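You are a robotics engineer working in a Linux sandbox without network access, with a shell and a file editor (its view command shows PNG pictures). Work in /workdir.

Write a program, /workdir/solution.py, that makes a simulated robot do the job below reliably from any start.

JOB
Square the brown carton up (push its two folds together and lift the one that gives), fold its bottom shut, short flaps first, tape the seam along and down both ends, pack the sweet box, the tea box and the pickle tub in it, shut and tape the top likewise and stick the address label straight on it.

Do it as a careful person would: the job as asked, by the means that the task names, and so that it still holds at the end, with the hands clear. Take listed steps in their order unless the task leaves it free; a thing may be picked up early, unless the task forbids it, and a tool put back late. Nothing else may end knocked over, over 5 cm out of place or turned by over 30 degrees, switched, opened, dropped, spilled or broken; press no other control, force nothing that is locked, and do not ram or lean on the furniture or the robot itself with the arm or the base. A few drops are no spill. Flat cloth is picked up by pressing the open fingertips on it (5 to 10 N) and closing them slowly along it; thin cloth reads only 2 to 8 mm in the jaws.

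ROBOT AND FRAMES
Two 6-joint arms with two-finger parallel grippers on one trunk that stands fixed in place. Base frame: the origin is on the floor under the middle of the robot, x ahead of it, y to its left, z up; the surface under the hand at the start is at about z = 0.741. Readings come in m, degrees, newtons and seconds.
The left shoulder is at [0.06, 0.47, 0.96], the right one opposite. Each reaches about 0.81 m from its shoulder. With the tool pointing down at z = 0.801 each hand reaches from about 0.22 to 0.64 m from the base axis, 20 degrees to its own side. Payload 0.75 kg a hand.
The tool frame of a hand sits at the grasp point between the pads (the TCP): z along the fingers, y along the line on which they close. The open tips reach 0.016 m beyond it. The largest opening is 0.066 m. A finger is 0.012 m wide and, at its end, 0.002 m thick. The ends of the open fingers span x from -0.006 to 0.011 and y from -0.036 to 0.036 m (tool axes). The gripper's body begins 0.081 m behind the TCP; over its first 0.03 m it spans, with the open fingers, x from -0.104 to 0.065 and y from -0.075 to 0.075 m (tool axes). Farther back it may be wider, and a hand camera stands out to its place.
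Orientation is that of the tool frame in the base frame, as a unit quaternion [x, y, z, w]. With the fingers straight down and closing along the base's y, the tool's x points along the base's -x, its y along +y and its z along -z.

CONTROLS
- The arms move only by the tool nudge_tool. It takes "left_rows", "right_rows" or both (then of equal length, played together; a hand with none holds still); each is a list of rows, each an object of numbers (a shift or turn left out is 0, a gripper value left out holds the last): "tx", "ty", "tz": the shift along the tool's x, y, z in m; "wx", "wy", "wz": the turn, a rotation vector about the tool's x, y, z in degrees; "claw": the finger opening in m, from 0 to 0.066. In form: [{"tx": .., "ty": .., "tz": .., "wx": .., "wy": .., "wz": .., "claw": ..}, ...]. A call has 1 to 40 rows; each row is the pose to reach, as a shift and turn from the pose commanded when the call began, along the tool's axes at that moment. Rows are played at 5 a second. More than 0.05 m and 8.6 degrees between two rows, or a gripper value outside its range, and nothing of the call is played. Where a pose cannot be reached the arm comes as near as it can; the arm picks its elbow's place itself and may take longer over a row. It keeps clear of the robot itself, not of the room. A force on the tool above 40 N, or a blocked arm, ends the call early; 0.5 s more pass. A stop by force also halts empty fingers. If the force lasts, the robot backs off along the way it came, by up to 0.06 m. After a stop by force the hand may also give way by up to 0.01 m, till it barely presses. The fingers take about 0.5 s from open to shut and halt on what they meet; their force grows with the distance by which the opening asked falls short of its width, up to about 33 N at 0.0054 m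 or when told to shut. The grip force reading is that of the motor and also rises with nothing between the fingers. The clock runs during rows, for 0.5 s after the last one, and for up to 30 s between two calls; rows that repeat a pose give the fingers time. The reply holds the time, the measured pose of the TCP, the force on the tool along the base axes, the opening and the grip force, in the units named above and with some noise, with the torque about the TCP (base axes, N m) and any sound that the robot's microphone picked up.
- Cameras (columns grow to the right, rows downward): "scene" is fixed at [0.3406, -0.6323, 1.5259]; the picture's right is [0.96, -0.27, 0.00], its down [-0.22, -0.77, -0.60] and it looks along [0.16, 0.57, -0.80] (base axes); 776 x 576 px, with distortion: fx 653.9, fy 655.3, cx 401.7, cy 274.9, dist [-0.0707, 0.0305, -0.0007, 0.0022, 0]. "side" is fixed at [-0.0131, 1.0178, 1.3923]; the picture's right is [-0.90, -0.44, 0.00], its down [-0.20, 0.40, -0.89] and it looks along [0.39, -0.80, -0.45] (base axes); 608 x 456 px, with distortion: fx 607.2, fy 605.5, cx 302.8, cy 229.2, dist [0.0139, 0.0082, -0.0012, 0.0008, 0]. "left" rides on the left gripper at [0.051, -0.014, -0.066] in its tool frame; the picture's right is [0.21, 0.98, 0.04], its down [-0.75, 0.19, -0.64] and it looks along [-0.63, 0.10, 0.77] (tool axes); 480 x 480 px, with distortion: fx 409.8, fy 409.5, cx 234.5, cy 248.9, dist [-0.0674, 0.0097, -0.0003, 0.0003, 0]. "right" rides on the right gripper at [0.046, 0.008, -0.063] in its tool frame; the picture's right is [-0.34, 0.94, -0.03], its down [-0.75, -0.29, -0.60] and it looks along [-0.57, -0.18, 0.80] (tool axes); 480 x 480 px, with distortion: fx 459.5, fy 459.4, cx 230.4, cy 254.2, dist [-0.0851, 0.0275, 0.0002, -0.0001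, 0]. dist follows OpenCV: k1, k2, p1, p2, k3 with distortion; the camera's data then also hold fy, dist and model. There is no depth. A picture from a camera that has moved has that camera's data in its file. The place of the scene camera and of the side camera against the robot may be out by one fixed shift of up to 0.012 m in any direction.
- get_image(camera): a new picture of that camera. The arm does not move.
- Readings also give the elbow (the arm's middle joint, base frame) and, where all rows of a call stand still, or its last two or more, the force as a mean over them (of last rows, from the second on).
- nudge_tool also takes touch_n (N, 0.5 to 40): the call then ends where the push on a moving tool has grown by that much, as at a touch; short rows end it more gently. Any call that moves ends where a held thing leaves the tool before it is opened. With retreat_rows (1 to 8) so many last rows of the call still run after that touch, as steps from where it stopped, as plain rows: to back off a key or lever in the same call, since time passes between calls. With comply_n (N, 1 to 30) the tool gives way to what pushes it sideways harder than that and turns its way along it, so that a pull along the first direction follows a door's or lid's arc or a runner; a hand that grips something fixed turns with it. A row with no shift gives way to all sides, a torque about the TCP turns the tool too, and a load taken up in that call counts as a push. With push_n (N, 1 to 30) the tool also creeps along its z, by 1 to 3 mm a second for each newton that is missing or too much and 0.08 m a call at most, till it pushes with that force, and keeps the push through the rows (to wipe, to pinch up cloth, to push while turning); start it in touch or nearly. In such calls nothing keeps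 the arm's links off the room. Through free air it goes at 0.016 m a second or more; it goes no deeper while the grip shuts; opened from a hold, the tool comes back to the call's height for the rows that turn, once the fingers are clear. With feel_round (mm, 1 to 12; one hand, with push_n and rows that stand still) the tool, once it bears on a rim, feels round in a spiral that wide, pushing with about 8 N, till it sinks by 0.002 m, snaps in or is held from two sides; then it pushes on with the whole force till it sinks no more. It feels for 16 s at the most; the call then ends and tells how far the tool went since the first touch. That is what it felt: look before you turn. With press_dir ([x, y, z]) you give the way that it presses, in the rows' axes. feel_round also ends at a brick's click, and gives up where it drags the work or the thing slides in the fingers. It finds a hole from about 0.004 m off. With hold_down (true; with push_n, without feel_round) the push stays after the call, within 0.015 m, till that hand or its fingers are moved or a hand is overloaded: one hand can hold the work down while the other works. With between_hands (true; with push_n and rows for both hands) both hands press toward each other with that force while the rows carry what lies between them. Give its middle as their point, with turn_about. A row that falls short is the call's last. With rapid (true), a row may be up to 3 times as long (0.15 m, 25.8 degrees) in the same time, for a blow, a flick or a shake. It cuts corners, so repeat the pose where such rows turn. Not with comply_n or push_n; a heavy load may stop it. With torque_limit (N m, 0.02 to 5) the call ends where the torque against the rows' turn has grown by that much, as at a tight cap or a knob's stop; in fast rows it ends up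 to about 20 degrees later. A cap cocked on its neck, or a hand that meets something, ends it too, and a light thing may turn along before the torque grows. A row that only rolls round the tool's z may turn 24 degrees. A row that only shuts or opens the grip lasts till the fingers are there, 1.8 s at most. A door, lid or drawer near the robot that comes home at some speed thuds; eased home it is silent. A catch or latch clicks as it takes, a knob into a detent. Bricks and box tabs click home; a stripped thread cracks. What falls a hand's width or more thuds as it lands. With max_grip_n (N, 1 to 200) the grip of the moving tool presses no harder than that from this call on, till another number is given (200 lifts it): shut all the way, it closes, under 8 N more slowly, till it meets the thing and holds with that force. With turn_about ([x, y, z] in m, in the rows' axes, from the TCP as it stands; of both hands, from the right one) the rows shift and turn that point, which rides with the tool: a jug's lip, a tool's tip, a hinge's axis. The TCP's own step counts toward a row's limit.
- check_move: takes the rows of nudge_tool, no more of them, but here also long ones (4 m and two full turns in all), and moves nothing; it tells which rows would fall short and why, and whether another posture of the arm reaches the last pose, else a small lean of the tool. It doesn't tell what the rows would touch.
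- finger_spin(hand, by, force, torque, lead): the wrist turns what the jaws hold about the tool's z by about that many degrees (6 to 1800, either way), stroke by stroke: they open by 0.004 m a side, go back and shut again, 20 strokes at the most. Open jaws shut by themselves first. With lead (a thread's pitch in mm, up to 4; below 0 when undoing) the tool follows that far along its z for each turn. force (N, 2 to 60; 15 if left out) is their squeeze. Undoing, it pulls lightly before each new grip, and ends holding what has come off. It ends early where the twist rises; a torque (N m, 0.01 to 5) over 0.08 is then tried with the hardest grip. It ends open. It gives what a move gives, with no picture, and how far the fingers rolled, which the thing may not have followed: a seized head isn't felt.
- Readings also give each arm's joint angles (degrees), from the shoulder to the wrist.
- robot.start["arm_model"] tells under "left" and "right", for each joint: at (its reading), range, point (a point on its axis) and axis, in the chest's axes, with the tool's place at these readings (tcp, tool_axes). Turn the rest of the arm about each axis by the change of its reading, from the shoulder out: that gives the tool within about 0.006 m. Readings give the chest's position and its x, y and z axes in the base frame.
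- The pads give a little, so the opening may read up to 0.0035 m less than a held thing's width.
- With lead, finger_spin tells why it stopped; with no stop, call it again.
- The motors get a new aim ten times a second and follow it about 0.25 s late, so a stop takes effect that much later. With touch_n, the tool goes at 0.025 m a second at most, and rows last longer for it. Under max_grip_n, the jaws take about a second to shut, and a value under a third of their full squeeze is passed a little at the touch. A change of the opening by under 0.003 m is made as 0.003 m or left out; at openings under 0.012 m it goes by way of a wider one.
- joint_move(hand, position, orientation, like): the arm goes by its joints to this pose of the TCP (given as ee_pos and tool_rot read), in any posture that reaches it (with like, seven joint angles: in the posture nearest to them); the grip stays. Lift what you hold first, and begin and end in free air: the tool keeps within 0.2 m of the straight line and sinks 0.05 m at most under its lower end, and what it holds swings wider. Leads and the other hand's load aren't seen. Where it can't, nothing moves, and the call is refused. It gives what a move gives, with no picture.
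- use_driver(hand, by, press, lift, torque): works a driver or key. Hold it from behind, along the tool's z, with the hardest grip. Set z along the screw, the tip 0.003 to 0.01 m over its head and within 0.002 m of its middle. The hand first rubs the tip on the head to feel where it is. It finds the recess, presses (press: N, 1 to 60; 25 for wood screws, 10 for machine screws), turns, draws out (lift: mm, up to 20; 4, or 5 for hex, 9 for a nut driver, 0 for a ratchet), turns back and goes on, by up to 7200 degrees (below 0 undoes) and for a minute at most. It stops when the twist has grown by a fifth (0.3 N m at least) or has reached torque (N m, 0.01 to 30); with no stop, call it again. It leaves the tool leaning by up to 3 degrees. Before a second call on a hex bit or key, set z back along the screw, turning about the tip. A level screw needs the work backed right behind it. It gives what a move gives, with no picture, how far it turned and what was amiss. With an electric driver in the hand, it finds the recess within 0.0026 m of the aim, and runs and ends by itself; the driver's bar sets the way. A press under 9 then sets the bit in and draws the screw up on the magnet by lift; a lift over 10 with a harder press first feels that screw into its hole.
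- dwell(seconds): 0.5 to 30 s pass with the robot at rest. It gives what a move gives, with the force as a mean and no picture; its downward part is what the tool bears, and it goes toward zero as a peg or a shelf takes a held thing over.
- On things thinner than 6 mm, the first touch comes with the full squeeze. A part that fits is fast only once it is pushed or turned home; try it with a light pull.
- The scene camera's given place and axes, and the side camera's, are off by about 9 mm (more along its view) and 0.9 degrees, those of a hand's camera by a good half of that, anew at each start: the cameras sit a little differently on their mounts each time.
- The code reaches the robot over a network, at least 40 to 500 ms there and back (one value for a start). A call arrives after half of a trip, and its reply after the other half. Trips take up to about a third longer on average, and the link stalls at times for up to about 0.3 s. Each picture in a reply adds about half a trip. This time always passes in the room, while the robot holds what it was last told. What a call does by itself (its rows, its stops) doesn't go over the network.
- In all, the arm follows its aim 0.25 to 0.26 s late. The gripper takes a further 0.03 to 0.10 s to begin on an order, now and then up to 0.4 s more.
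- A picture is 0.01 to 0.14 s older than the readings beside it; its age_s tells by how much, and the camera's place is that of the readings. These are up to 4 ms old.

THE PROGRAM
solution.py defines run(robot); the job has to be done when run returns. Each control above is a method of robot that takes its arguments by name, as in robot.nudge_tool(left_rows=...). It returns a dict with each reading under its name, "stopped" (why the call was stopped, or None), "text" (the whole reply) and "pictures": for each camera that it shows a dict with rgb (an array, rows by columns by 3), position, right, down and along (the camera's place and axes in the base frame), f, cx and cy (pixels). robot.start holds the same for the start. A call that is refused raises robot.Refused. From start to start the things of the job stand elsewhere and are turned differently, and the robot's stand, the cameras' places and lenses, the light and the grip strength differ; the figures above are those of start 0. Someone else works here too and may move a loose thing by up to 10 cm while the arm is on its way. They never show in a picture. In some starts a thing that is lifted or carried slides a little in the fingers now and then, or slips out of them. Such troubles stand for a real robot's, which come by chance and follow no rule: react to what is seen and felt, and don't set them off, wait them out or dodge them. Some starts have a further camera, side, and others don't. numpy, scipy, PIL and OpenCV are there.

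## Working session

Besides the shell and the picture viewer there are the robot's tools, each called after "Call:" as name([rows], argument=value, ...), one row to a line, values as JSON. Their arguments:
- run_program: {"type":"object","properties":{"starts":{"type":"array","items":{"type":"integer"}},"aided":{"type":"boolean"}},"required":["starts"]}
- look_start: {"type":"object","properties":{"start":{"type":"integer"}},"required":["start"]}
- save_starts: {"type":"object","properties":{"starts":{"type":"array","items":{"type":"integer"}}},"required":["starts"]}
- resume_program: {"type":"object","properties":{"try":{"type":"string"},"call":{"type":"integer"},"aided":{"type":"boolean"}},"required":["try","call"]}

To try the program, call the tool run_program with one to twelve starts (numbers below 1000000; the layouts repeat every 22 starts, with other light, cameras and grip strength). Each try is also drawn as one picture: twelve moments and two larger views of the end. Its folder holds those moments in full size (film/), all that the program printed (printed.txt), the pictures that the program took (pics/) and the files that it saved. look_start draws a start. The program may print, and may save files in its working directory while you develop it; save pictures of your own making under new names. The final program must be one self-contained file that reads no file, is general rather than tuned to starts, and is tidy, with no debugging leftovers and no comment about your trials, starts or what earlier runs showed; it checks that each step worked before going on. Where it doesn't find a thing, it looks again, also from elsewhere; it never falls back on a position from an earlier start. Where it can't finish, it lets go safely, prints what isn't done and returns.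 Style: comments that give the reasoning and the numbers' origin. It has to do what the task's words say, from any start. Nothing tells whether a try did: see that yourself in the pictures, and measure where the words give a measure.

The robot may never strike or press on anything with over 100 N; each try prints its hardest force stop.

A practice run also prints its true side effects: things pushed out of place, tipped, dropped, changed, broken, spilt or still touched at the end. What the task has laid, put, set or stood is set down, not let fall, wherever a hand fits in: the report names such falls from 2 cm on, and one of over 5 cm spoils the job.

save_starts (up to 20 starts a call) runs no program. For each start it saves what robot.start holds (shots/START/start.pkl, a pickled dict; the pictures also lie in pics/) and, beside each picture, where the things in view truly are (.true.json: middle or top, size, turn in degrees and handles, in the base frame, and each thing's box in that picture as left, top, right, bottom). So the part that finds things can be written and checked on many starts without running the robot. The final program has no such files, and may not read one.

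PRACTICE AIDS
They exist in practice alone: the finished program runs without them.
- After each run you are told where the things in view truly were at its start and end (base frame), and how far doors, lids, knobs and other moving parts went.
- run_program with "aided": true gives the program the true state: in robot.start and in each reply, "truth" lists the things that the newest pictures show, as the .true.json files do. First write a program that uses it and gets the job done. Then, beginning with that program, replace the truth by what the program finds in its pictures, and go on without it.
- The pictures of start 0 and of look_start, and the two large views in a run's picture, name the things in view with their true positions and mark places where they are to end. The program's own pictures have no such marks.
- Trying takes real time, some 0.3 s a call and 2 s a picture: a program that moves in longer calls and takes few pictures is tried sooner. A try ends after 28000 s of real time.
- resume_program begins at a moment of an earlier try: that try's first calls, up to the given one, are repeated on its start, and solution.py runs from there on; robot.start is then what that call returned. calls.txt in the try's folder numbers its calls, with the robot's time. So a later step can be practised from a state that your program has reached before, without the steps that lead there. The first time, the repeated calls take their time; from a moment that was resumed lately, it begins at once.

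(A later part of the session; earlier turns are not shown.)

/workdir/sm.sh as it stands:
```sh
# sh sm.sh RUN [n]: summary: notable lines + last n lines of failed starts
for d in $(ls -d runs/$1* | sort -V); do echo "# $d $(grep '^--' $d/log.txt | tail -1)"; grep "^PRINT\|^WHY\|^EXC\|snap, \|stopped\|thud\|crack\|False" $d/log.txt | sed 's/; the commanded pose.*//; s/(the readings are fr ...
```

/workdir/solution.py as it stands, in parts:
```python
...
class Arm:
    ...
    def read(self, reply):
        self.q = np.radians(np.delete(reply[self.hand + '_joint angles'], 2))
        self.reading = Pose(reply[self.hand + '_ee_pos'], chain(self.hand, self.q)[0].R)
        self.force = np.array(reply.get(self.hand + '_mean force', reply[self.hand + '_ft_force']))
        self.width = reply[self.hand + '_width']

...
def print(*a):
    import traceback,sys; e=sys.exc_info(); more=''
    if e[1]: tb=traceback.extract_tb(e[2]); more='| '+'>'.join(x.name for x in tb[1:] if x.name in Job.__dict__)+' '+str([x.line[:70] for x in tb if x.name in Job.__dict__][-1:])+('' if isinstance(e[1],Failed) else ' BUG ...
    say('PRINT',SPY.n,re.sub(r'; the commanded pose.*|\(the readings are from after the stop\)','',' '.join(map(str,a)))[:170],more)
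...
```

Call:
run_program(starts=[204,153,212,213,214,215,216,217,218,219,220,221], aided=true)

```text
start 204: the program ran to its end; ended at 1207 s after 683 calls; force stops 0; side effects: none; picture: runs/092_start204/film.png
truly, at the start (base frame, m): brown carton middle [0.528, -0.147, 0.746], turned -73.0 degrees; sweet box middle [0.396, 0.002, 0.763], turned 3.0 degrees; brown carton inside top [0.485, -0.16, 0.823], turned -73.0 degrees; tea box middle [0.412, 0.262, 0.765], turned -173.0 degrees; pickle tub middle [0.303, 0.136, 0.767], turned -161.0 degrees; address label middle [0.582, 0.144, 0.82], turned -110.0 degrees; brown carton left bottom flap middle [0.438, -0.143, 0.753], turned to 0.0 degrees (shut 90.0, open 0.0); brown carton front bottom flap middle [0.443, -0.173, 0.746], turned to 0.0 degrees (shut 90.0, open 0.0); brown carton left wall middle [0.519, -0.118, 0.753], turned to 2.0 degrees (shut 90.0, open 0.0); brown carton back bottom flap middle [0.486, -0.316, 0.755], turned to 0.0 degrees (shut 90.0, open 0.0); brown carton right bottom flap middle [0.499, -0.344, 0.749], turned to -0.0 degrees (shut 90.0, open 0.0); brown carton left top flap middle [0.6, -0.093, 0.753], turned to 0.0 degrees (shut 90.0, open 0.0); brown carton back wall middle [0.571, -0.29, 0.755], turned to 178.0 degrees (shut 90.0, open 0.0); brown carton front top flap middle [0.613, -0.121, 0.746], turned to 0.0 degrees (shut 90.0, open 0.0); brown carton right wall middle [0.58, -0.319, 0.749], turned to 2.0 degrees (shut 90.0, open 0.0); brown carton back top flap middle [0.656, -0.264, 0.755], turned to 0.0 degrees (shut 90.0, open 0.0)
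truly, at the end (base frame, m): sweet box middle [0.455, -0.074, 0.77], turned -109.0 degrees; brown carton inside top [0.399, -0.036, 0.752], turned 157.0 degrees; tea box middle [0.318, -0.034, 0.772], turned 72.0 degrees; pickle tub middle [0.383, -0.068, 0.77], turned -128.0 degrees; address label middle [0.409, -0.005, 0.849], turned -113.0 degrees; roti cloth middle [0.409, 0.44, 0.763], its own corners [[0.406, 0.484, 0.745], [0.443, 0.425, 0.745], [0.359, 0.362, 0.747], [0.361, 0.479, 0.775]], 17% lying open
truly, parts that move: brown carton left bottom flap turns from 90 (shut) to 0 (open) degrees: 0 at the start, -1 to 116.7 on the way, 89.7 at the end; brown carton front bottom flap turns from 90 (shut) to 0 (open) degrees: 0 at the start, -1.2 to 90.3 on the way, 90 at the end; brown carton left wall turns from 90 (shut) to 0 (open) degrees: 2 at the start, 2 to 135 on the way, 87.4 at the end; brown carton back bottom flap turns from 90 (shut) to 0 (open) degrees: 0 at the start, -22 to 90.6 on the way, 90 at the end; brown carton right bottom flap turns from 90 (shut) to 0 (open) degrees: -0 at the start, -0 to 102.7 on the way, 89.7 at the end; brown carton left top flap turns from 90 (shut) to 0 (open) degrees: 0 at the start, -1.4 to 102.3 on the way, 90 at the end; brown carton back wall turns from 90 (shut) to 0 (open) degrees: 178 at the start, 45 to 178 on the way, 92.6 at the end; brown carton front top flap turns from 90 (shut) to 0 (open) degrees: 0 at the start, -88.4 to 90.4 on the way, 90.2 at the end

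start 153: the program ran to its end; ended at 1013 s after 636 calls; force stops 0; side effects: none; picture: runs/092_start153/film.png
truly, at the start (base frame, m): brown carton middle [0.412, -0.101, 0.74], turned -104.0 degrees; sweet box middle [0.361, 0.136, 0.755], turned 71.0 degrees; brown carton inside top [0.368, -0.089, 0.817], turned -104.0 degrees; tea box middle [0.436, 0.068, 0.757], turned -66.0 degrees; pickle tub middle [0.507, 0.195, 0.759], turned 113.0 degrees; address label middle [0.586, 0.118, 0.813], turned -104.0 degrees; brown carton back wall middle [0.374, -0.246, 0.749], turned to 178.0 degrees (shut 90.0, open 0.0); brown carton back bottom flap middle [0.288, -0.224, 0.749], turned to 0.0 degrees (shut 90.0, open 0.0); brown carton left wall middle [0.419, -0.071, 0.747], turned to 2.0 degrees (shut 90.0, open 0.0); brown carton back top flap middle [0.46, -0.268, 0.749], turned to 0.0 degrees (shut 90.0, open 0.0); brown carton front bottom flap middle [0.326, -0.078, 0.74], turned to 0.0 degrees (shut 90.0, open 0.0); brown carton left bottom flap middle [0.337, -0.05, 0.747], turned to 0.0 degrees (shut 90.0, open 0.0); brown carton right bottom flap middle [0.285, -0.254, 0.743], turned to -0.0 degrees (shut 90.0, open 0.0); brown carton front top flap middle [0.498, -0.123, 0.74], turned to 0.0 degrees (shut 90.0, open 0.0); brown carton left top flap middle [0.501, -0.093, 0.747], turned to 0.0 degrees (shut 90.0, open 0.0); label feeder middle [0.612, 0.111, 0.776], turned -104.0 degrees
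truly, at the end (base frame, m): brown carton middle [0.372, -0.115, 0.791], turned 155.0 degrees; sweet box middle [0.461, -0.08, 0.762], turned 67.0 degrees; brown carton inside top [0.405, -0.046, 0.746], turned 155.0 degrees; tea box middle [0.329, -0.041, 0.764], turned -113.0 degrees; pickle tub middle [0.388, -0.082, 0.762], turned 68.0 degrees; address label middle [0.422, -0.016, 0.843], turned -114.0 degrees; red tape gun middle [0.356, -0.475, 0.767], turned 14.0 degrees
truly, parts that move: brown carton back wall turns from 90 (shut) to 0 (open) degrees: 178 at the start, 45 to 178 on the way, 92.5 at the end; brown carton back bottom flap turns from 90 (shut) to 0 (open) degrees: 0 at the start, -23.1 to 90.7 on the way, 90 at the end; brown carton left wall turns from 90 (shut) to 0 (open) degrees: 2 at the start, 2 to 135 on the way, 87.5 at the end; brown carton back top flap turns from 90 (shut) to 0 (open) degrees: 0 at the start, -86.3 to 90.4 on the way, 90.3 at the end; brown carton front bottom flap turns from 90 (shut) to 0 (open) degrees: 0 at the start, -1.6 to 90.4 on the way, 90 at the end; brown carton left bottom flap turns from 90 (shut) to 0 (open) degrees: 0 at the start, 0 to 116.3 on the way, 89.7 at the end; brown carton right bottom flap turns from 90 (shut) to 0 (open) degrees: -0 at the start, -0 to 108.5 on the way, 89.7 at the end; brown carton front top flap turns from 90 (shut) to 0 (open) degrees: 0 at the start, -87.2 to 90.4 on the way, 90.2 at the end

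start 212: the program ran to its end; ended at 1038 s after 598 calls; force stops 0; side effects: none; picture: runs/092_start212/film.png
truly, at the start (base frame, m): brown carton middle [0.468, -0.073, 0.74], turned -71.0 degrees; sweet box middle [0.409, 0.272, 0.756], turned -59.0 degrees; brown carton inside top [0.426, -0.087, 0.817], turned -71.0 degrees; tea box middle [0.335, 0.145, 0.758], turned 60.0 degrees; pickle tub middle [0.299, -0.058, 0.761], turned -98.0 degrees; address label middle [0.572, 0.173, 0.813], turned -74.0 degrees; brown carton left bottom flap middle [0.378, -0.071, 0.746], turned to 0.0 degrees (shut 90.0, open 0.0); brown carton front bottom flap middle [0.384, -0.101, 0.74], turned to 0.0 degrees (shut 90.0, open 0.0); brown carton left wall middle [0.459, -0.044, 0.746], turned to 2.0 degrees (shut 90.0, open 0.0); brown carton back bottom flap middle [0.432, -0.243, 0.749], turned to 0.0 degrees (shut 90.0, open 0.0); label feeder middle [0.597, 0.181, 0.776], turned -74.0 degrees; brown carton right bottom flap middle [0.445, -0.27, 0.743], turned to -0.0 degrees (shut 90.0, open 0.0); brown carton left top flap middle [0.539, -0.017, 0.746], turned to 0.0 degrees (shut 90.0, open 0.0); brown carton back wall middle [0.516, -0.215, 0.749], turned to 178.0 degrees (shut 90.0, open 0.0); brown carton front top flap middle [0.552, -0.045, 0.74], turned to 0.0 degrees (shut 90.0, open 0.0); brown carton right wall middle [0.525, -0.244, 0.743], turned to 2.0 degrees (shut 90.0, open 0.0)
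truly, at the end (base frame, m): brown carton middle [0.364, -0.112, 0.791], turned 155.0 degrees; sweet box middle [0.457, -0.08, 0.763], turned 69.0 degrees; brown carton inside top [0.396, -0.043, 0.746], turned 155.0 degrees; tea box middle [0.323, -0.039, 0.765], turned 67.0 degrees; pickle tub middle [0.384, -0.077, 0.764], turned 24.0 degrees; address label middle [0.412, -0.014, 0.843], turned -114.0 degrees; roti cloth middle [0.438, 0.481, 0.757], its own corners [[0.44, 0.525, 0.739], [0.471, 0.463, 0.739], [0.381, 0.408, 0.741], [0.395, 0.524, 0.769]], 17% lying open
truly, parts that move: brown carton left bottom flap turns from 90 (shut) to 0 (open) degrees: 0 at the start, -0.7 to 116.6 on the way, 89.7 at the end; brown carton front bottom flap turns from 90 (shut) to 0 (open) degrees: 0 at the start, -1.2 to 90.4 on the way, 90 at the end; brown carton left wall turns from 90 (shut) to 0 (open) degrees: 2 at the start, 2 to 135 on the way, 88.9 at the end; brown carton back bottom flap turns from 90 (shut) to 0 (open) degrees: 0 at the start, -22.7 to 91 on the way, 90 at the end; brown carton right bottom flap turns from 90 (shut) to 0 (open) degrees: -0 at the start, -0 to 103 on the way, 89.7 at the end; brown carton left top flap turns from 90 (shut) to 0 (open) degrees: 0 at the start, -1.5 to 105.6 on the way, 90 at the end; brown carton back wall turns from 90 (shut) to 0 (open) degrees: 178 at the start, 45 to 178 on the way, 91.1 at the end; brown carton front top flap turns from 90 (shut) to 0 (open) degrees: 0 at the start, -89.8 to 90.4 on the way, 90.2 at the end

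start 213: the program ran to its end; ended at 1065 s after 645 calls; force stops 0; side effects: none; picture: runs/092_start213/film.png
truly, at the start (base frame, m): brown carton middle [0.351, -0.146, 0.735], turned -84.0 degrees; sweet box middle [0.375, 0.042, 0.752], turned -143.0 degrees; brown carton inside top [0.307, -0.15, 0.811], turned -84.0 degrees; tea box middle [0.327, 0.159, 0.754], turned -35.0 degrees; pickle tub middle [0.533, 0.236, 0.754], turned 150.0 degrees; address label middle [0.486, 0.125, 0.808], turned -105.0 degrees; brown carton left wall middle [0.348, -0.116, 0.741], turned to 2.0 degrees (shut 90.0, open 0.0); brown carton front top flap middle [0.44, -0.136, 0.735], turned to 0.0 degrees (shut 90.0, open 0.0); brown carton left top flap middle [0.433, -0.107, 0.741], turned to 0.0 degrees (shut 90.0, open 0.0); brown carton back wall middle [0.367, -0.295, 0.744], turned to 178.0 degrees (shut 90.0, open 0.0); brown carton back top flap middle [0.455, -0.286, 0.744], turned to 0.0 degrees (shut 90.0, open 0.0); brown carton left bottom flap middle [0.264, -0.124, 0.741], turned to 0.0 degrees (shut 90.0, open 0.0); brown carton front bottom flap middle [0.263, -0.155, 0.735], turned to 0.0 degrees (shut 90.0, open 0.0); brown carton back bottom flap middle [0.278, -0.304, 0.744], turned to 0.0 degrees (shut 90.0, open 0.0); red tape gun middle [0.432, -0.483, 0.762], turned 13.0 degrees; label feeder middle [0.511, 0.119, 0.77], turned -105.0 degrees
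truly, at the end (base frame, m): brown carton middle [0.365, -0.111, 0.785], turned 155.0 degrees; sweet box middle [0.455, -0.082, 0.759], turned 64.0 degrees; brown carton inside top [0.398, -0.041, 0.741], turned 155.0 degrees; tea box middle [0.324, -0.024, 0.761], turned 66.0 degrees; pickle tub middle [0.381, -0.074, 0.757], turned 114.0 degrees; address label middle [0.415, -0.014, 0.838], turned -115.0 degrees; red tape gun middle [0.443, -0.483, 0.762], turned 23.0 degrees
truly, parts that move: brown carton left wall turns from 90 (shut) to 0 (open) degrees: 2 at the start, 2 to 135 on the way, 89.8 at the end; brown carton front top flap turns from 90 (shut) to 0 (open) degrees: 0 at the start, -87.3 to 90.4 on the way, 90.2 at the end; brown carton left top flap turns from 90 (shut) to 0 (open) degrees: 0 at the start, -1.5 to 105.2 on the way, 90 at the end; brown carton back wall turns from 90 (shut) to 0 (open) degrees: 178 at the start, 45 to 178 on the way, 90.2 at the end; brown carton back top flap turns from 90 (shut) to 0 (open) degrees: 0 at the start, -88.2 to 90.4 on the way, 90.3 at the end; brown carton left bottom flap turns from 90 (shut) to 0 (open) degrees: 0 at the start, -1.5 to 116.6 on the way, 89.7 at the end; brown carton front bottom flap turns from 90 (shut) to 0 (open) degrees: 0 at the start, -1 to 90.4 on the way, 90 at the end; brown carton back bottom flap turns from 90 (shut) to 0 (open) degrees: 0 at the start, -22.4 to 90.7 on the way, 90 at the end

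start 214: the program ran to its end; ended at 1190 s after 672 calls; force stops 0; side effects: none; picture: runs/092_start214/film.png
truly, at the start (base frame, m): sweet box middle [0.345, 0.173, 0.75], turned -94.0 degrees; brown carton inside top [0.461, -0.134, 0.811], turned -103.0 degrees; tea box middle [0.336, 0.026, 0.752], turned -63.0 degrees; pickle tub middle [0.407, 0.035, 0.752], turned 170.0 degrees; address label middle [0.514, 0.153, 0.808], turned -80.0 degrees; brown carton back wall middle [0.471, -0.29, 0.743], turned to 178.0 degrees (shut 90.0, open 0.0); brown carton back bottom flap middle [0.384, -0.27, 0.743], turned to 0.0 degrees (shut 90.0, open 0.0); brown carton right wall middle [0.464, -0.319, 0.737], turned to 2.0 degrees (shut 90.0, open 0.0); brown carton right bottom flap middle [0.381, -0.3, 0.737], turned to -0.0 degrees (shut 90.0, open 0.0); brown carton back top flap middle [0.557, -0.31, 0.743], turned to 0.0 degrees (shut 90.0, open 0.0); brown carton right top flap middle [0.547, -0.338, 0.737], turned to -0.0 degrees (shut 90.0, open 0.0); brown carton front bottom flap middle [0.418, -0.124, 0.734], turned to 0.0 degrees (shut 90.0, open 0.0); brown carton left wall middle [0.511, -0.114, 0.741], turned to 2.0 degrees (shut 90.0, open 0.0); brown carton left bottom flap middle [0.428, -0.095, 0.741], turned to 0.0 degrees (shut 90.0, open 0.0); brown carton front top flap middle [0.591, -0.164, 0.734], turned to 0.0 degrees (shut 90.0, open 0.0); brown carton left top flap middle [0.594, -0.133, 0.741], turned to 0.0 degrees (shut 90.0, open 0.0)
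truly, at the end (base frame, m): brown carton middle [0.371, -0.113, 0.785], turned 154.0 degrees; sweet box middle [0.46, -0.085, 0.757], turned -113.0 degrees; brown carton inside top [0.405, -0.044, 0.74], turned 154.0 degrees; tea box middle [0.333, -0.031, 0.759], turned -119.0 degrees; pickle tub middle [0.389, -0.079, 0.756], turned -81.0 degrees; address label middle [0.422, -0.014, 0.837], turned -115.0 degrees; roti cloth middle [0.373, 0.451, 0.751], its own corners [[0.369, 0.494, 0.733], [0.408, 0.437, 0.733], [0.328, 0.37, 0.735], [0.324, 0.487, 0.763]], 17% lying open
truly, parts that move: brown carton back wall turns from 90 (shut) to 0 (open) degrees: 178 at the start, 45 to 178 on the way, 91.5 at the end; brown carton back bottom flap turns from 90 (shut) to 0 (open) degrees: 0 at the start, -22.2 to 90.9 on the way, 90 at the end; brown carton right wall turns from 90 (shut) to 0 (open) degrees: 2 at the start, 2 to 135 on the way, 88.5 at the end; brown carton right bottom flap turns from 90 (shut) to 0 (open) degrees: -0 at the start, -0 to 103 on the way, 89.7 at the end; brown carton back top flap turns from 90 (shut) to 0 (open) degrees: 0 at the start, -88.2 to 90.7 on the way, 90.3 at the end; brown carton right top flap turns from 90 (shut) to 0 (open) degrees: -0 at the start, -0 to 115.2 on the way, 90 at the end; brown carton front bottom flap turns from 90 (shut) to 0 (open) degrees: 0 at the start, -0.4 to 90.4 on the way, 90 at the end; brown carton left wall turns from 90 (shut) to 0 (open) degrees: 2 at the start, 2 to 135 on the way, 88.5 at the end

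start 215: the program ran to its end; ended at 1003 s after 593 calls; force stops 0; side effects: none; picture: runs/092_start215/film.png
truly, at the start (base frame, m): brown carton middle [0.452, -0.067, 0.74], turned -89.0 degrees; sweet box middle [0.442, 0.296, 0.755], turned -154.0 degrees; brown carton inside top [0.407, -0.068, 0.816], turned -89.0 degrees; tea box middle [0.465, 0.159, 0.757], turned -175.0 degrees; pickle tub middle [0.319, 0.185, 0.761], turned -138.0 degrees; address label middle [0.585, 0.188, 0.813], turned -82.0 degrees; brown carton left bottom flap middle [0.367, -0.038, 0.746], turned to 0.0 degrees (shut 90.0, open 0.0); brown carton front bottom flap middle [0.363, -0.069, 0.74], turned to 0.0 degrees (shut 90.0, open 0.0); brown carton back bottom flap middle [0.365, -0.218, 0.749], turned to 0.0 degrees (shut 90.0, open 0.0); brown carton left wall middle [0.452, -0.037, 0.746], turned to 2.0 degrees (shut 90.0, open 0.0); brown carton right bottom flap middle [0.369, -0.248, 0.742], turned to -0.0 degrees (shut 90.0, open 0.0); brown carton back wall middle [0.454, -0.217, 0.749], turned to 178.0 degrees (shut 90.0, open 0.0); brown carton left top flap middle [0.537, -0.036, 0.746], turned to 0.0 degrees (shut 90.0, open 0.0); brown carton front top flap middle [0.541, -0.066, 0.74], turned to 0.0 degrees (shut 90.0, open 0.0); brown carton back top flap middle [0.543, -0.216, 0.749], turned to 0.0 degrees (shut 90.0, open 0.0); label feeder middle [0.611, 0.192, 0.775], turned -82.0 degrees
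truly, at the end (base frame, m): brown carton middle [0.374, -0.117, 0.79], turned 154.0 degrees; sweet box middle [0.464, -0.09, 0.762], turned -117.0 degrees; brown carton inside top [0.407, -0.049, 0.746], turned 154.0 degrees; tea box middle [0.336, -0.045, 0.764], turned 66.0 degrees; pickle tub middle [0.392, -0.082, 0.764], turned -71.0 degrees; address label middle [0.424, -0.022, 0.843], turned -116.0 degrees
truly, parts that move: brown carton left bottom flap turns from 90 (shut) to 0 (open) degrees: 0 at the start, 0 to 116.4 on the way, 89.7 at the end; brown carton front bottom flap turns from 90 (shut) to 0 (open) degrees: 0 at the start, -1.1 to 90.4 on the way, 90 at the end; brown carton back bottom flap turns from 90 (shut) to 0 (open) degrees: 0 at the start, -23.1 to 90.8 on the way, 90 at the end; brown carton left wall turns from 90 (shut) to 0 (open) degrees: 2 at the start, 2 to 135 on the way, 87.7 at the end; brown carton right bottom flap turns from 90 (shut) to 0 (open) degrees: -0 at the start, -0 to 102.6 on the way, 89.7 at the end; brown carton back wall turns from 90 (shut) to 0 (open) degrees: 178 at the start, 45 to 178 on the way, 92.3 at the end; brown carton left top flap turns from 90 (shut) to 0 (open) degrees: 0 at the start, -1.5 to 100.8 on the way, 89.8 at the end; brown carton front top flap turns from 90 (shut) to 0 (open) degrees: 0 at the start, -86.9 to 90.4 on the way, 90.1 at the end

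start 216: the program ran to its end; ended at 1045 s after 632 calls; force stops 0; side effects: none; picture: runs/092_start216/film.png
truly, at the start (base frame, m): brown carton middle [0.46, -0.062, 0.735], turned -84.0 degrees; sweet box middle [0.465, 0.12, 0.751], turned 128.0 degrees; brown carton inside top [0.416, -0.067, 0.812], turned -84.0 degrees; tea box middle [0.392, 0.31, 0.753], turned -70.0 degrees; pickle tub middle [0.324, 0.171, 0.755], turned -152.0 degrees; address label middle [0.587, 0.162, 0.809], turned -79.0 degrees; brown carton front bottom flap middle [0.372, -0.071, 0.735], turned to 0.0 degrees (shut 90.0, open 0.0); brown carton left bottom flap middle [0.372, -0.041, 0.742], turned to 0.0 degrees (shut 90.0, open 0.0); brown carton back bottom flap middle [0.387, -0.22, 0.744], turned to 0.0 degrees (shut 90.0, open 0.0); brown carton left wall middle [0.457, -0.032, 0.742], turned to 2.0 degrees (shut 90.0, open 0.0); brown carton back wall middle [0.475, -0.211, 0.744], turned to 178.0 degrees (shut 90.0, open 0.0); brown carton right bottom flap middle [0.394, -0.25, 0.738], turned to -0.0 degrees (shut 90.0, open 0.0); brown carton left top flap middle [0.542, -0.024, 0.742], turned to 0.0 degrees (shut 90.0, open 0.0); brown carton front top flap middle [0.548, -0.053, 0.735], turned to 0.0 degrees (shut 90.0, open 0.0); brown carton back top flap middle [0.563, -0.202, 0.744], turned to 0.0 degrees (shut 90.0, open 0.0); brown carton right top flap middle [0.563, -0.233, 0.738], turned to -0.0 degrees (shut 90.0, open 0.0)
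truly, at the end (base frame, m): brown carton middle [0.365, -0.109, 0.786], turned 154.0 degrees; sweet box middle [0.456, -0.078, 0.759], turned -111.0 degrees; brown carton inside top [0.399, -0.04, 0.741], turned 154.0 degrees; tea box middle [0.328, -0.033, 0.761], turned 64.0 degrees; pickle tub middle [0.387, -0.07, 0.758], turned 61.0 degrees; address label middle [0.418, -0.012, 0.838], turned -116.0 degrees; red tape gun middle [0.432, -0.391, 0.762], turned 66.0 degrees
truly, parts that move: brown carton front bottom flap turns from 90 (shut) to 0 (open) degrees: 0 at the start, -1.4 to 90.4 on the way, 90 at the end; brown carton left bottom flap turns from 90 (shut) to 0 (open) degrees: 0 at the start, -1.1 to 116.3 on the way, 89.7 at the end; brown carton back bottom flap turns from 90 (shut) to 0 (open) degrees: 0 at the start, -24.6 to 90.9 on the way, 90 at the end; brown carton left wall turns from 90 (shut) to 0 (open) degrees: 2 at the start, 2 to 135 on the way, 89 at the end; brown carton back wall turns from 90 (shut) to 0 (open) degrees: 178 at the start, 45 to 178 on the way, 91 at the end; brown carton right bottom flap turns from 90 (shut) to 0 (open) degrees: -0 at the start, -0.1 to 103.6 on the way, 89.7 at the end; brown carton left top flap turns from 90 (shut) to 0 (open) degrees: 0 at the start, -1.4 to 103.7 on the way, 90 at the end; brown carton front top flap turns from 90 (shut) to 0 (open) degrees: 0 at the start, -89.1 to 90.4 on the way, 90.2 at the end

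start 217: the program ran to its end; ended at 1093 s after 645 calls; force stops 0; side effects: none; picture: runs/092_start217/film.png
truly, at the start (base frame, m): brown carton middle [0.456, -0.063, 0.734], turned -60.0 degrees; sweet box middle [0.429, 0.203, 0.752], turned 83.0 degrees; brown carton inside top [0.417, -0.085, 0.811], turned -60.0 degrees; tea box middle [0.333, 0.299, 0.754], turned 93.0 degrees; pickle tub middle [0.31, 0.132, 0.755], turned -151.0 degrees; address label middle [0.572, 0.173, 0.808], turned -80.0 degrees; brown carton left bottom flap middle [0.367, -0.079, 0.741], turned to 0.0 degrees (shut 90.0, open 0.0); brown carton front bottom flap middle [0.379, -0.107, 0.734], turned to 0.0 degrees (shut 90.0, open 0.0); brown carton left wall middle [0.44, -0.037, 0.741], turned to 2.0 degrees (shut 90.0, open 0.0); brown carton left top flap middle [0.514, 0.006, 0.741], turned to 0.0 degrees (shut 90.0, open 0.0); brown carton back bottom flap middle [0.453, -0.237, 0.743], turned to 0.0 degrees (shut 90.0, open 0.0); brown carton front top flap middle [0.532, -0.018, 0.734], turned to 0.0 degrees (shut 90.0, open 0.0); brown carton back wall middle [0.53, -0.193, 0.743], turned to 178.0 degrees (shut 90.0, open 0.0); brown carton right bottom flap middle [0.472, -0.261, 0.737], turned to -0.0 degrees (shut 90.0, open 0.0); label feeder middle [0.598, 0.177, 0.77], turned -80.0 degrees; brown carton right wall middle [0.546, -0.219, 0.737], turned to 2.0 degrees (shut 90.0, open 0.0)
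truly, at the end (base frame, m): brown carton middle [0.389, -0.108, 0.785], turned 155.0 degrees; sweet box middle [0.475, -0.083, 0.759], turned 69.0 degrees; brown carton inside top [0.422, -0.039, 0.74], turned 155.0 degrees; tea box middle [0.348, -0.023, 0.761], turned -118.0 degrees; pickle tub middle [0.402, -0.076, 0.758], turned -144.0 degrees; address label middle [0.435, -0.009, 0.837], turned -115.0 degrees; roti cloth middle [0.426, 0.519, 0.751], its own corners [[0.424, 0.563, 0.733], [0.46, 0.503, 0.733], [0.376, 0.441, 0.735], [0.379, 0.558, 0.763]], 17% lying open
truly, parts that move: brown carton left bottom flap turns from 90 (shut) to 0 (open) degrees: 0 at the start, -0.3 to 116.4 on the way, 89.7 at the end; brown carton front bottom flap turns from 90 (shut) to 0 (open) degrees: 0 at the start, -1.1 to 90.4 on the way, 90 at the end; brown carton left wall turns from 90 (shut) to 0 (open) degrees: 2 at the start, 2 to 135 on the way, 88.8 at the end; brown carton left top flap turns from 90 (shut) to 0 (open) degrees: 0 at the start, -1.5 to 103.7 on the way, 90 at the end; brown carton back bottom flap turns from 90 (shut) to 0 (open) degrees: 0 at the start, -24.3 to 91 on the way, 90 at the end; brown carton front top flap turns from 90 (shut) to 0 (open) degrees: 0 at the start, -88 to 90.4 on the way, 90.2 at the end; brown carton back wall turns from 90 (shut) to 0 (open) degrees: 178 at the start, 45 to 178 on the way, 91.2 at the end; brown carton right bottom flap turns from 90 (shut) to 0 (open) degrees: -0 at the start, -0 to 103.7 on the way, 89.7 at the end

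start 218: the program ran to its end; ended at 1188 s after 648 calls; force stops 1, the hardest at 40 N; side effects: none; picture: runs/092_start218/film.png
truly, at the start (base frame, m): brown carton middle [0.361, -0.283, 0.733], turned -121.0 degrees; sweet box middle [0.32, -0.027, 0.748], turned 55.0 degrees; brown carton inside top [0.323, -0.26, 0.809], turned -121.0 degrees; tea box middle [0.398, -0.07, 0.75], turned -12.0 degrees; pickle tub middle [0.434, 0.127, 0.751], turned -97.0 degrees; address label middle [0.55, -0.024, 0.806], turned -84.0 degrees; brown carton left top flap middle [0.449, -0.301, 0.739], turned to 0.0 degrees (shut 90.0, open 0.0); brown carton front top flap middle [0.437, -0.329, 0.733], turned to 0.0 degrees (shut 90.0, open 0.0); brown carton left wall middle [0.376, -0.257, 0.739], turned to 2.0 degrees (shut 90.0, open 0.0); brown carton back top flap middle [0.359, -0.457, 0.742], turned to 0.0 degrees (shut 90.0, open 0.0); brown carton back wall middle [0.283, -0.411, 0.742], turned to 178.0 degrees (shut 90.0, open 0.0); brown carton right top flap middle [0.34, -0.481, 0.735], turned to -0.0 degrees (shut 90.0, open 0.0); brown carton left bottom flap middle [0.304, -0.213, 0.739], turned to 0.0 degrees (shut 90.0, open 0.0); brown carton right wall middle [0.268, -0.437, 0.735], turned to 2.0 degrees (shut 90.0, open 0.0); brown carton front bottom flap middle [0.285, -0.237, 0.733], turned to 0.0 degrees (shut 90.0, open 0.0); leaflet middle [0.702, -0.426, 0.864], turned -100.0 degrees
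truly, at the end (base frame, m): sweet box middle [0.44, -0.2, 0.755], turned -124.0 degrees; brown carton inside top [0.393, -0.154, 0.739], turned 145.0 degrees; tea box middle [0.323, -0.135, 0.757], turned -126.0 degrees; pickle tub middle [0.375, -0.183, 0.754], turned -137.0 degrees; address label middle [0.414, -0.126, 0.836], turned -123.0 degrees; brown carton front top flap middle [0.371, -0.185, 0.834], turned to 90.2 degrees (shut 90.0, open 0.0); brown carton left top flap middle [0.447, -0.193, 0.83], turned to 90.0 degrees (shut 90.0, open 0.0); red tape gun middle [0.383, -0.622, 0.76], turned 11.0 degrees
truly, parts that move: brown carton left top flap turns from 90 (shut) to 0 (open) degrees: 0 at the start, -1.5 to 101.7 on the way, 90 at the end; brown carton front top flap turns from 90 (shut) to 0 (open) degrees: 0 at the start, -85.8 to 90.4 on the way, 90.2 at the end; brown carton left wall turns from 90 (shut) to 0 (open) degrees: 2 at the start, 2 to 135 on the way, 88.5 at the end; brown carton back top flap turns from 90 (shut) to 0 (open) degrees: 0 at the start, -85.8 to 90.9 on the way, 90.3 at the end; brown carton back wall turns from 90 (shut) to 0 (open) degrees: 178 at the start, 45 to 178 on the way, 91.5 at the end; brown carton right top flap turns from 90 (shut) to 0 (open) degrees: -0 at the start, -1.5 to 114.9 on the way, 90 at the end; brown carton left bottom flap turns from 90 (shut) to 0 (open) degrees: 0 at the start, -0.8 to 116 on the way, 89.7 at the end; brown carton right wall turns from 90 (shut) to 0 (open) degrees: 2 at the start, 2 to 135 on the way, 88.5 at the end

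start 219: the program ran to its end; ended at 1286 s after 663 calls; force stops 0; side effects: none; picture: runs/092_start219/film.png
truly, at the start (base frame, m): brown carton middle [0.412, -0.101, 0.74], turned -104.0 degrees; sweet box middle [0.361, 0.136, 0.755], turned 71.0 degrees; brown carton inside top [0.368, -0.089, 0.817], turned -104.0 degrees; tea box middle [0.436, 0.068, 0.757], turned -66.0 degrees; pickle tub middle [0.507, 0.195, 0.759], turned 113.0 degrees; address label middle [0.586, 0.118, 0.813], turned -104.0 degrees; brown carton left bottom flap middle [0.337, -0.05, 0.747], turned to 0.0 degrees (shut 90.0, open 0.0); brown carton front bottom flap middle [0.326, -0.078, 0.74], turned to 0.0 degrees (shut 90.0, open 0.0); brown carton back bottom flap middle [0.288, -0.224, 0.749], turned to 0.0 degrees (shut 90.0, open 0.0); brown carton left wall middle [0.419, -0.071, 0.747], turned to 2.0 degrees (shut 90.0, open 0.0); brown carton back wall middle [0.374, -0.246, 0.749], turned to 178.0 degrees (shut 90.0, open 0.0); brown carton left top flap middle [0.501, -0.093, 0.747], turned to 0.0 degrees (shut 90.0, open 0.0); brown carton front top flap middle [0.498, -0.123, 0.74], turned to 0.0 degrees (shut 90.0, open 0.0); brown carton back top flap middle [0.46, -0.268, 0.749], turned to 0.0 degrees (shut 90.0, open 0.0); label feeder middle [0.612, 0.111, 0.776], turned -104.0 degrees; red tape gun middle [0.347, -0.479, 0.767], turned 13.0 degrees
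truly, at the end (base frame, m): sweet box middle [0.452, -0.087, 0.762], turned 61.0 degrees; brown carton inside top [0.401, -0.043, 0.746], turned 155.0 degrees; tea box middle [0.322, -0.044, 0.764], turned -108.0 degrees; pickle tub middle [0.388, -0.066, 0.762], turned 68.0 degrees; address label middle [0.416, -0.016, 0.843], turned -113.0 degrees; red tape gun middle [0.361, -0.483, 0.767], turned 14.0 degrees
truly, parts that move: brown carton left bottom flap turns from 90 (shut) to 0 (open) degrees: 0 at the start, -0.8 to 116.2 on the way, 89.7 at the end; brown carton front bottom flap turns from 90 (shut) to 0 (open) degrees: 0 at the start, -1.1 to 90.4 on the way, 90 at the end; brown carton back bottom flap turns from 90 (shut) to 0 (open) degrees: 0 at the start, -23 to 91 on the way, 90 at the end; brown carton left wall turns from 90 (shut) to 0 (open) degrees: 2 at the start, 2 to 135 on the way, 88.9 at the end; brown carton back wall turns from 90 (shut) to 0 (open) degrees: 178 at the start, 45 to 178 on the way, 91.1 at the end; brown carton left top flap turns from 90 (shut) to 0 (open) degrees: 0 at the start, -1.5 to 106.6 on the way, 90 at the end; brown carton front top flap turns from 90 (shut) to 0 (open) degrees: 0 at the start, -89 to 90.4 on the way, 90.2 at the end; brown carton back top flap turns from 90 (shut) to 0 (open) degrees: 0 at the start, -87.6 to 91.1 on the way, 90.3 at the end

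start 220: the program ran to its end; ended at 1127 s after 653 calls; force stops 0; side effects: none; picture: runs/092_start220/film.png
truly, at the start (base frame, m): brown carton middle [0.477, -0.1, 0.743], turned -93.0 degrees; sweet box middle [0.367, 0.255, 0.76], turned -28.0 degrees; brown carton inside top [0.432, -0.098, 0.82], turned -93.0 degrees; tea box middle [0.37, 0.083, 0.762], turned 177.0 degrees; pickle tub middle [0.48, 0.294, 0.761], turned -135.0 degrees; address label middle [0.605, 0.148, 0.816], turned -93.0 degrees; brown carton front bottom flap middle [0.388, -0.096, 0.743], turned to 0.0 degrees (shut 90.0, open 0.0); brown carton left bottom flap middle [0.394, -0.066, 0.75], turned to 0.0 degrees (shut 90.0, open 0.0); brown carton back bottom flap middle [0.38, -0.245, 0.752], turned to 0.0 degrees (shut 90.0, open 0.0); brown carton right bottom flap middle [0.383, -0.276, 0.746], turned to -0.0 degrees (shut 90.0, open 0.0); brown carton left wall middle [0.478, -0.07, 0.75], turned to 2.0 degrees (shut 90.0, open 0.0); brown carton back wall middle [0.469, -0.25, 0.752], turned to 178.0 degrees (shut 90.0, open 0.0); label feeder middle [0.631, 0.147, 0.779], turned -93.0 degrees; brown carton right wall middle [0.467, -0.28, 0.746], turned to 2.0 degrees (shut 90.0, open 0.0); brown carton left top flap middle [0.563, -0.075, 0.75], turned to 0.0 degrees (shut 90.0, open 0.0); brown carton front top flap middle [0.566, -0.105, 0.743], turned to 0.0 degrees (shut 90.0, open 0.0)
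truly, at the end (base frame, m): brown carton middle [0.4, -0.112, 0.794], turned 155.0 degrees; sweet box middle [0.486, -0.086, 0.767], turned 67.0 degrees; brown carton inside top [0.432, -0.042, 0.749], turned 155.0 degrees; tea box middle [0.361, -0.029, 0.769], turned -116.0 degrees; pickle tub middle [0.416, -0.078, 0.765], turned 76.0 degrees; address label middle [0.446, -0.014, 0.847], turned -113.0 degrees; red tape gun middle [0.482, -0.504, 0.77], turned 21.0 degrees
truly, parts that move: brown carton front bottom flap turns from 90 (shut) to 0 (open) degrees: 0 at the start, -1.8 to 90.4 on the way, 90 at the end; brown carton left bottom flap turns from 90 (shut) to 0 (open) degrees: 0 at the start, -0.4 to 116.5 on the way, 89.7 at the end; brown carton back bottom flap turns from 90 (shut) to 0 (open) degrees: 0 at the start, -16.5 to 90.6 on the way, 90 at the end; brown carton right bottom flap turns from 90 (shut) to 0 (open) degrees: -0 at the start, -0 to 102.9 on the way, 89.7 at the end; brown carton left wall turns from 90 (shut) to 0 (open) degrees: 2 at the start, 2 to 135 on the way, 88.5 at the end; brown carton back wall turns from 90 (shut) to 0 (open) degrees: 178 at the start, 45 to 178 on the way, 91.5 at the end; brown carton right wall turns from 90 (shut) to 0 (open) degrees: 2 at the start, 2 to 135 on the way, 88.5 at the end; brown carton left top flap turns from 90 (shut) to 0 (open) degrees: 0 at the start, -1.4 to 105.8 on the way, 90 at the end

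start 221: the program ran to its end; ended at 1304 s after 603 calls; force stops 0; side effects: none; picture: runs/092_start221/film.png
truly, at the start (base frame, m): brown carton middle [0.397, -0.095, 0.746], turned -72.0 degrees; sweet box middle [0.304, 0.261, 0.762], turned -81.0 degrees; brown carton inside top [0.354, -0.108, 0.823], turned -72.0 degrees; tea box middle [0.324, 0.076, 0.764], turned 108.0 degrees; pickle tub middle [0.422, 0.242, 0.765], turned -98.0 degrees; address label middle [0.512, 0.143, 0.82], turned -92.0 degrees; label feeder middle [0.538, 0.142, 0.782], turned -92.0 degrees; brown carton left bottom flap middle [0.307, -0.092, 0.753], turned to 0.0 degrees (shut 90.0, open 0.0); brown carton front bottom flap middle [0.312, -0.122, 0.746], turned to 0.0 degrees (shut 90.0, open 0.0); brown carton left wall middle [0.388, -0.066, 0.753], turned to 2.0 degrees (shut 90.0, open 0.0); brown carton back bottom flap middle [0.357, -0.265, 0.756], turned to 0.0 degrees (shut 90.0, open 0.0); brown carton back wall middle [0.442, -0.238, 0.756], turned to 178.0 degrees (shut 90.0, open 0.0); brown carton left top flap middle [0.469, -0.041, 0.753], turned to 0.0 degrees (shut 90.0, open 0.0); brown carton right bottom flap middle [0.37, -0.292, 0.749], turned to -0.0 degrees (shut 90.0, open 0.0); brown carton front top flap middle [0.482, -0.068, 0.746], turned to 0.0 degrees (shut 90.0, open 0.0); brown carton right wall middle [0.451, -0.267, 0.749], turned to 2.0 degrees (shut 90.0, open 0.0)
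truly, at the end (base frame, m): brown carton middle [0.365, -0.118, 0.797], turned 153.0 degrees; sweet box middle [0.454, -0.094, 0.769], turned 65.0 degrees; brown carton inside top [0.4, -0.05, 0.752], turned 153.0 degrees; tea box middle [0.326, -0.044, 0.771], turned 63.0 degrees; pickle tub middle [0.384, -0.085, 0.768], turned -138.0 degrees; address label middle [0.416, -0.024, 0.85], turned -117.0 degrees; roti cloth middle [0.35, 0.481, 0.763], its own corners [[0.352, 0.525, 0.745], [0.383, 0.463, 0.745], [0.294, 0.407, 0.747], [0.306, 0.524, 0.775]], 17% lying open
truly, parts that move: brown carton left bottom flap turns from 90 (shut) to 0 (open) degrees: 0 at the start, 0 to 116.8 on the way, 89.7 at the end; brown carton front bottom flap turns from 90 (shut) to 0 (open) degrees: 0 at the start, -1.4 to 90.6 on the way, 90 at the end; brown carton left wall turns from 90 (shut) to 0 (open) degrees: 2 at the start, 2 to 135 on the way, 87.4 at the end; brown carton back bottom flap turns from 90 (shut) to 0 (open) degrees: 0 at the start, -21.6 to 90.7 on the way, 90 at the end; brown carton back wall turns from 90 (shut) to 0 (open) degrees: 178 at the start, 45 to 178 on the way, 92.6 at the end; brown carton left top flap turns from 90 (shut) to 0 (open) degrees: 0 at the start, -1.4 to 98.6 on the way, 90 at the end; brown carton right bottom flap turns from 90 (shut) to 0 (open) degrees: -0 at the start, -0 to 102.3 on the way, 89.7 at the end; brown carton front top flap turns from 90 (shut) to 0 (open) degrees: 0 at the start, -87.8 to 90.4 on the way, 90.2 at the end
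```

```bash
cd /workdir; sh sm.sh 092 200 | grep -v "snap, rip\|^share"
```

```text
# runs/092_start153 -- tidying up
# runs/092_start204 -- tidying up
# runs/092_start212 -- tidying up
# runs/092_start213 -- tidying up
# runs/092_start214 -- tidying up
# runs/092_start215 -- tidying up
# runs/092_start216 -- tidying up
# runs/092_start217 -- tidying up
TEXT 79 ['stopped (left hand): the held thing left the tool
PRINT 79 the sweet box slipped out of the hand; trying again |  ['(above, over, low), = body.begin(taking(good, spot, arm.hand, dip))']
# runs/092_start218 -- tidying up
TEXT 318 ['stopped in row 4 (right hand): the force on the tool passed its limit at 40 N 
TEXT 390 ['heard: thud', 'stopped (left hand): the held thing left the tool
PRINT 390 the sweet box slipped out of the hand; trying again | put_in ['(high, over, low), _ = body.begin(packing(lid, good, place, [dip]))']
# runs/092_start219 -- tidying up
# runs/092_start220 -- tidying up
PRINT 439 Trouble with packing the pickle tub: the pickle tub has caught on something | pack>persist>put_in>set_down ["raise Failed(f'the {arm.holding.name} has caught on something')"]
# runs/092_start221 -- tidying up
```

```bash
cd /workdir && grep -n -B6 -A8 "^TEXT 318" runs/092_start218/log.txt | cut -c1-260; ./py an/calls.py 092_start218/ 312 322 2>&1 | cut -c1-220; echo; grep -n -B8 -A14 "^PRINT 439" runs/092_start220/log.txt | cut -c1-260
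```

```text
44-TEXT 299 ['heard: rip, rip']
45-TEXT 304 ['heard: rip, rip, rip, rip']
46-TEXT 305 ['heard: rip']
47-TEXT 307 ['heard: rip']
48-TEXT 308 ['heard: rip']
49-TEXT 309 ['heard: snap']
50:TEXT 318 ['stopped in row 4 (right hand): the force on the tool passed its limit at 40 N (the readings are from after the stop); the commanded pose is now the measured one']
51-track #329 v3 0s share 0.43 moved [1,-2,-1] 0 corner 90 flaps [] | ERR [2,1,0] -0.3 true corner 88 tilt 0 flaps []
52-== CK s8 #335 t=624.5
53--- seeing that there is still room
54-share 336 pink 1.0 49 49 
55-share 336 green 1.0 49 49 
56-share 336 yellow 0.98 49 49 
57-== CK s9 #336 t=624.5
58--- turning the carton over
312 j l0 [303,455,1140] F[3,-1,3] w48  
313 n r21 [490,-200,1123] F[-7,-2,-9] w23  
314 j r0 [492,-285,1129] F[6,1,-2] w22  
315 j r0 [331,-649,801] F[0,-1,-2] w22  
316 n r5 [354,-647,758] F[-5,2,10] w22  
317 n r2 [356,-647,758] F[-5,1,12] w22  
318 n r4 [361,-649,755] F[1,1,1] w22  stopped in row 4 (right hand): the force on the tool passed its limit 
319 n r4 [360,-649,754] F[0,0,2] w42  
320 n r6 [302,-651,835] F[4,-3,-4] w42  
321 n r4 [301,-650,836] F[2,-3,-4] w66  
322 j r0 [274,-225,1094] F[0,0,-3] w66  

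65--- packing the tea box
66-share 394 green 0.92 49 49 
67-packed 410 tea box True
68-== CK s13 #410 t=711.1
69--- packing the pickle tub
70-share 417 yellow 0.04 49 49 False
71-confirm #425 pickle tub True ERR [2,4] -6
72-share 428 yellow 0.66 49 49 
73:PRINT 439 Trouble with packing the pickle tub: the pickle tub has caught on something | pack>persist>put_in>set_down ["raise Failed(f'the {arm.holding.name} has caught on something')"]
74-track #459 v3 3s share 0.57 moved [6,-11,0] -1 corner 90 flaps [-44,-45,-4,4] | ERR [0,0,0] 0.6 true corner 88 tilt 0 flaps [-44,-44,-1,1]
75-share 465 yellow 0.92 49 49 
76-packed 482 pickle tub True
77-== CK s14 #482 t=817.2
78--- setting it in place again
79-== CK s15 #490 t=831.2
80--- shutting the top
81-track #498 v3 1s share 0.53 moved [3,-1,1] 1 corner 90 flaps [3,-3,-45,-44] | ERR [0,1,0] -0.1 true corner 88 tilt 0 flaps [0,-1,-44,-44]
82-track #516 v2 0s share 0.38 moved [-4,-4,-2] -0 corner 90 flaps [-45] | ERR [0,0,-1] -0.2 true corner 88 tilt 0 flaps [nan]
83-track #536 v2 0s share 0.51 moved [3,1,-1] -0 corner 90 flaps [-44] | ERR [2,0,-2] -0.1 true corner 88 tilt 0 flaps [-44]
84-track #548 v2 0s share 0.61 moved [2,2,1] -0 corner 90 flaps [] | ERR [3,1,-1] -0.2 true corner 88 tilt 0 flaps []
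85-== CK s16 #548 t=935.1
86--- taping the top
87-confirm #552 tape gun True ERR [-6,-8] 1
```

```bash
cd /workdir && rm -rf src_v18 && cp -r src src_v18 && cat src/[a-z]_*.py > solution.py && cp solution.py final_v18.py && python3 -m py_compile solution.py && wc solution.py && python3 - <<'EOF'
import ast,re,collections
s=open('/workdir/solution.py').read(); t=ast.parse(s)
names=set()
for n in ast.walk(t):
    if isinstance(n,(ast.FunctionDef,ast.ClassDef)): names.add(n.name)
    if isinstance(n,ast.Name) and isinstance(n.ctx,ast.Store): names.add(n.id)
    if isinstance(n,ast.Attribute) and isinstance(n.ctx,ast.Store): names.add(n.attr)
    if isinstance(n,ast.alias): names.add(n.asname or n.name)
c=collections.Counter(re.findall(r'\w+',s))
print([n for n in names if c[n]<2])
EOF
grep -n -i "start [0-9]\|trial\|earlier run\|debug\|open(\|pickle\.\|truth" solution.py; sed -n 1,60p solution.py
```

```text
  2931  19368 152543 solution.py
['__matmul__']
2027:    def trial(self, cartons, moves, overhang, gap):
2044:            return not play or all(self.trial(cartons(spot), moves(slip), overhang, gap + play) for slip in slips)
2047:        for spot in itertools.islice(filter(lambda spot: self.trial(cartons(spot), moves(spot), overhang, gap), spots), 30):
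2054:        self.swept += self.trial(cartons(best), moves(best), overhang, gap)()
"""Squares up a flat carton, shuts and tapes its bottom, packs three goods, shuts and tapes the top and labels it.

The arms and cameras are first calibrated on the flat carton, because their readings are some degrees out.
A plan then picks spots on the table where each stage is within reach, and goods in the way are put aside.
There is no force sensor, so forces are set by aiming the soft joints beyond what the hand touches.
Each step is checked by sight, by the jaws' width or by sound, and is begun anew if it has not worked.

Lengths are in metres, angles in degrees (joint angles in radians) and forces in newtons.
"""
import itertools
import re
from contextlib import suppress
from functools import lru_cache

import cv2
import numpy as np
from scipy.optimize import least_squares
from scipy.spatial.transform import Rotation

# ======================================================================== geometry

EX, EY, UP = np.eye(3)


class Failed(Exception):
    """A step cannot be done, or its check shows that it did not work."""


class NoRoom(Failed):
    """An arm finds no way to make a move. Nothing has moved."""


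class OutOfReach(Failed):
    """An arm cannot follow the way that it is given."""


class Stopped(Failed):
    """The robot has ended a move early."""


class Missed(Failed):
    """A hand has missed a thing, or lost it."""


def unit(v):
    v = np.asarray(v, float)
    return v / np.linalg.norm(v)


def norm(v):
    return float(np.linalg.norm(v))


def sind(deg):
    return np.sin(np.radians(deg))


def cosd(deg):
    return np.cos(np.radians(deg))
```

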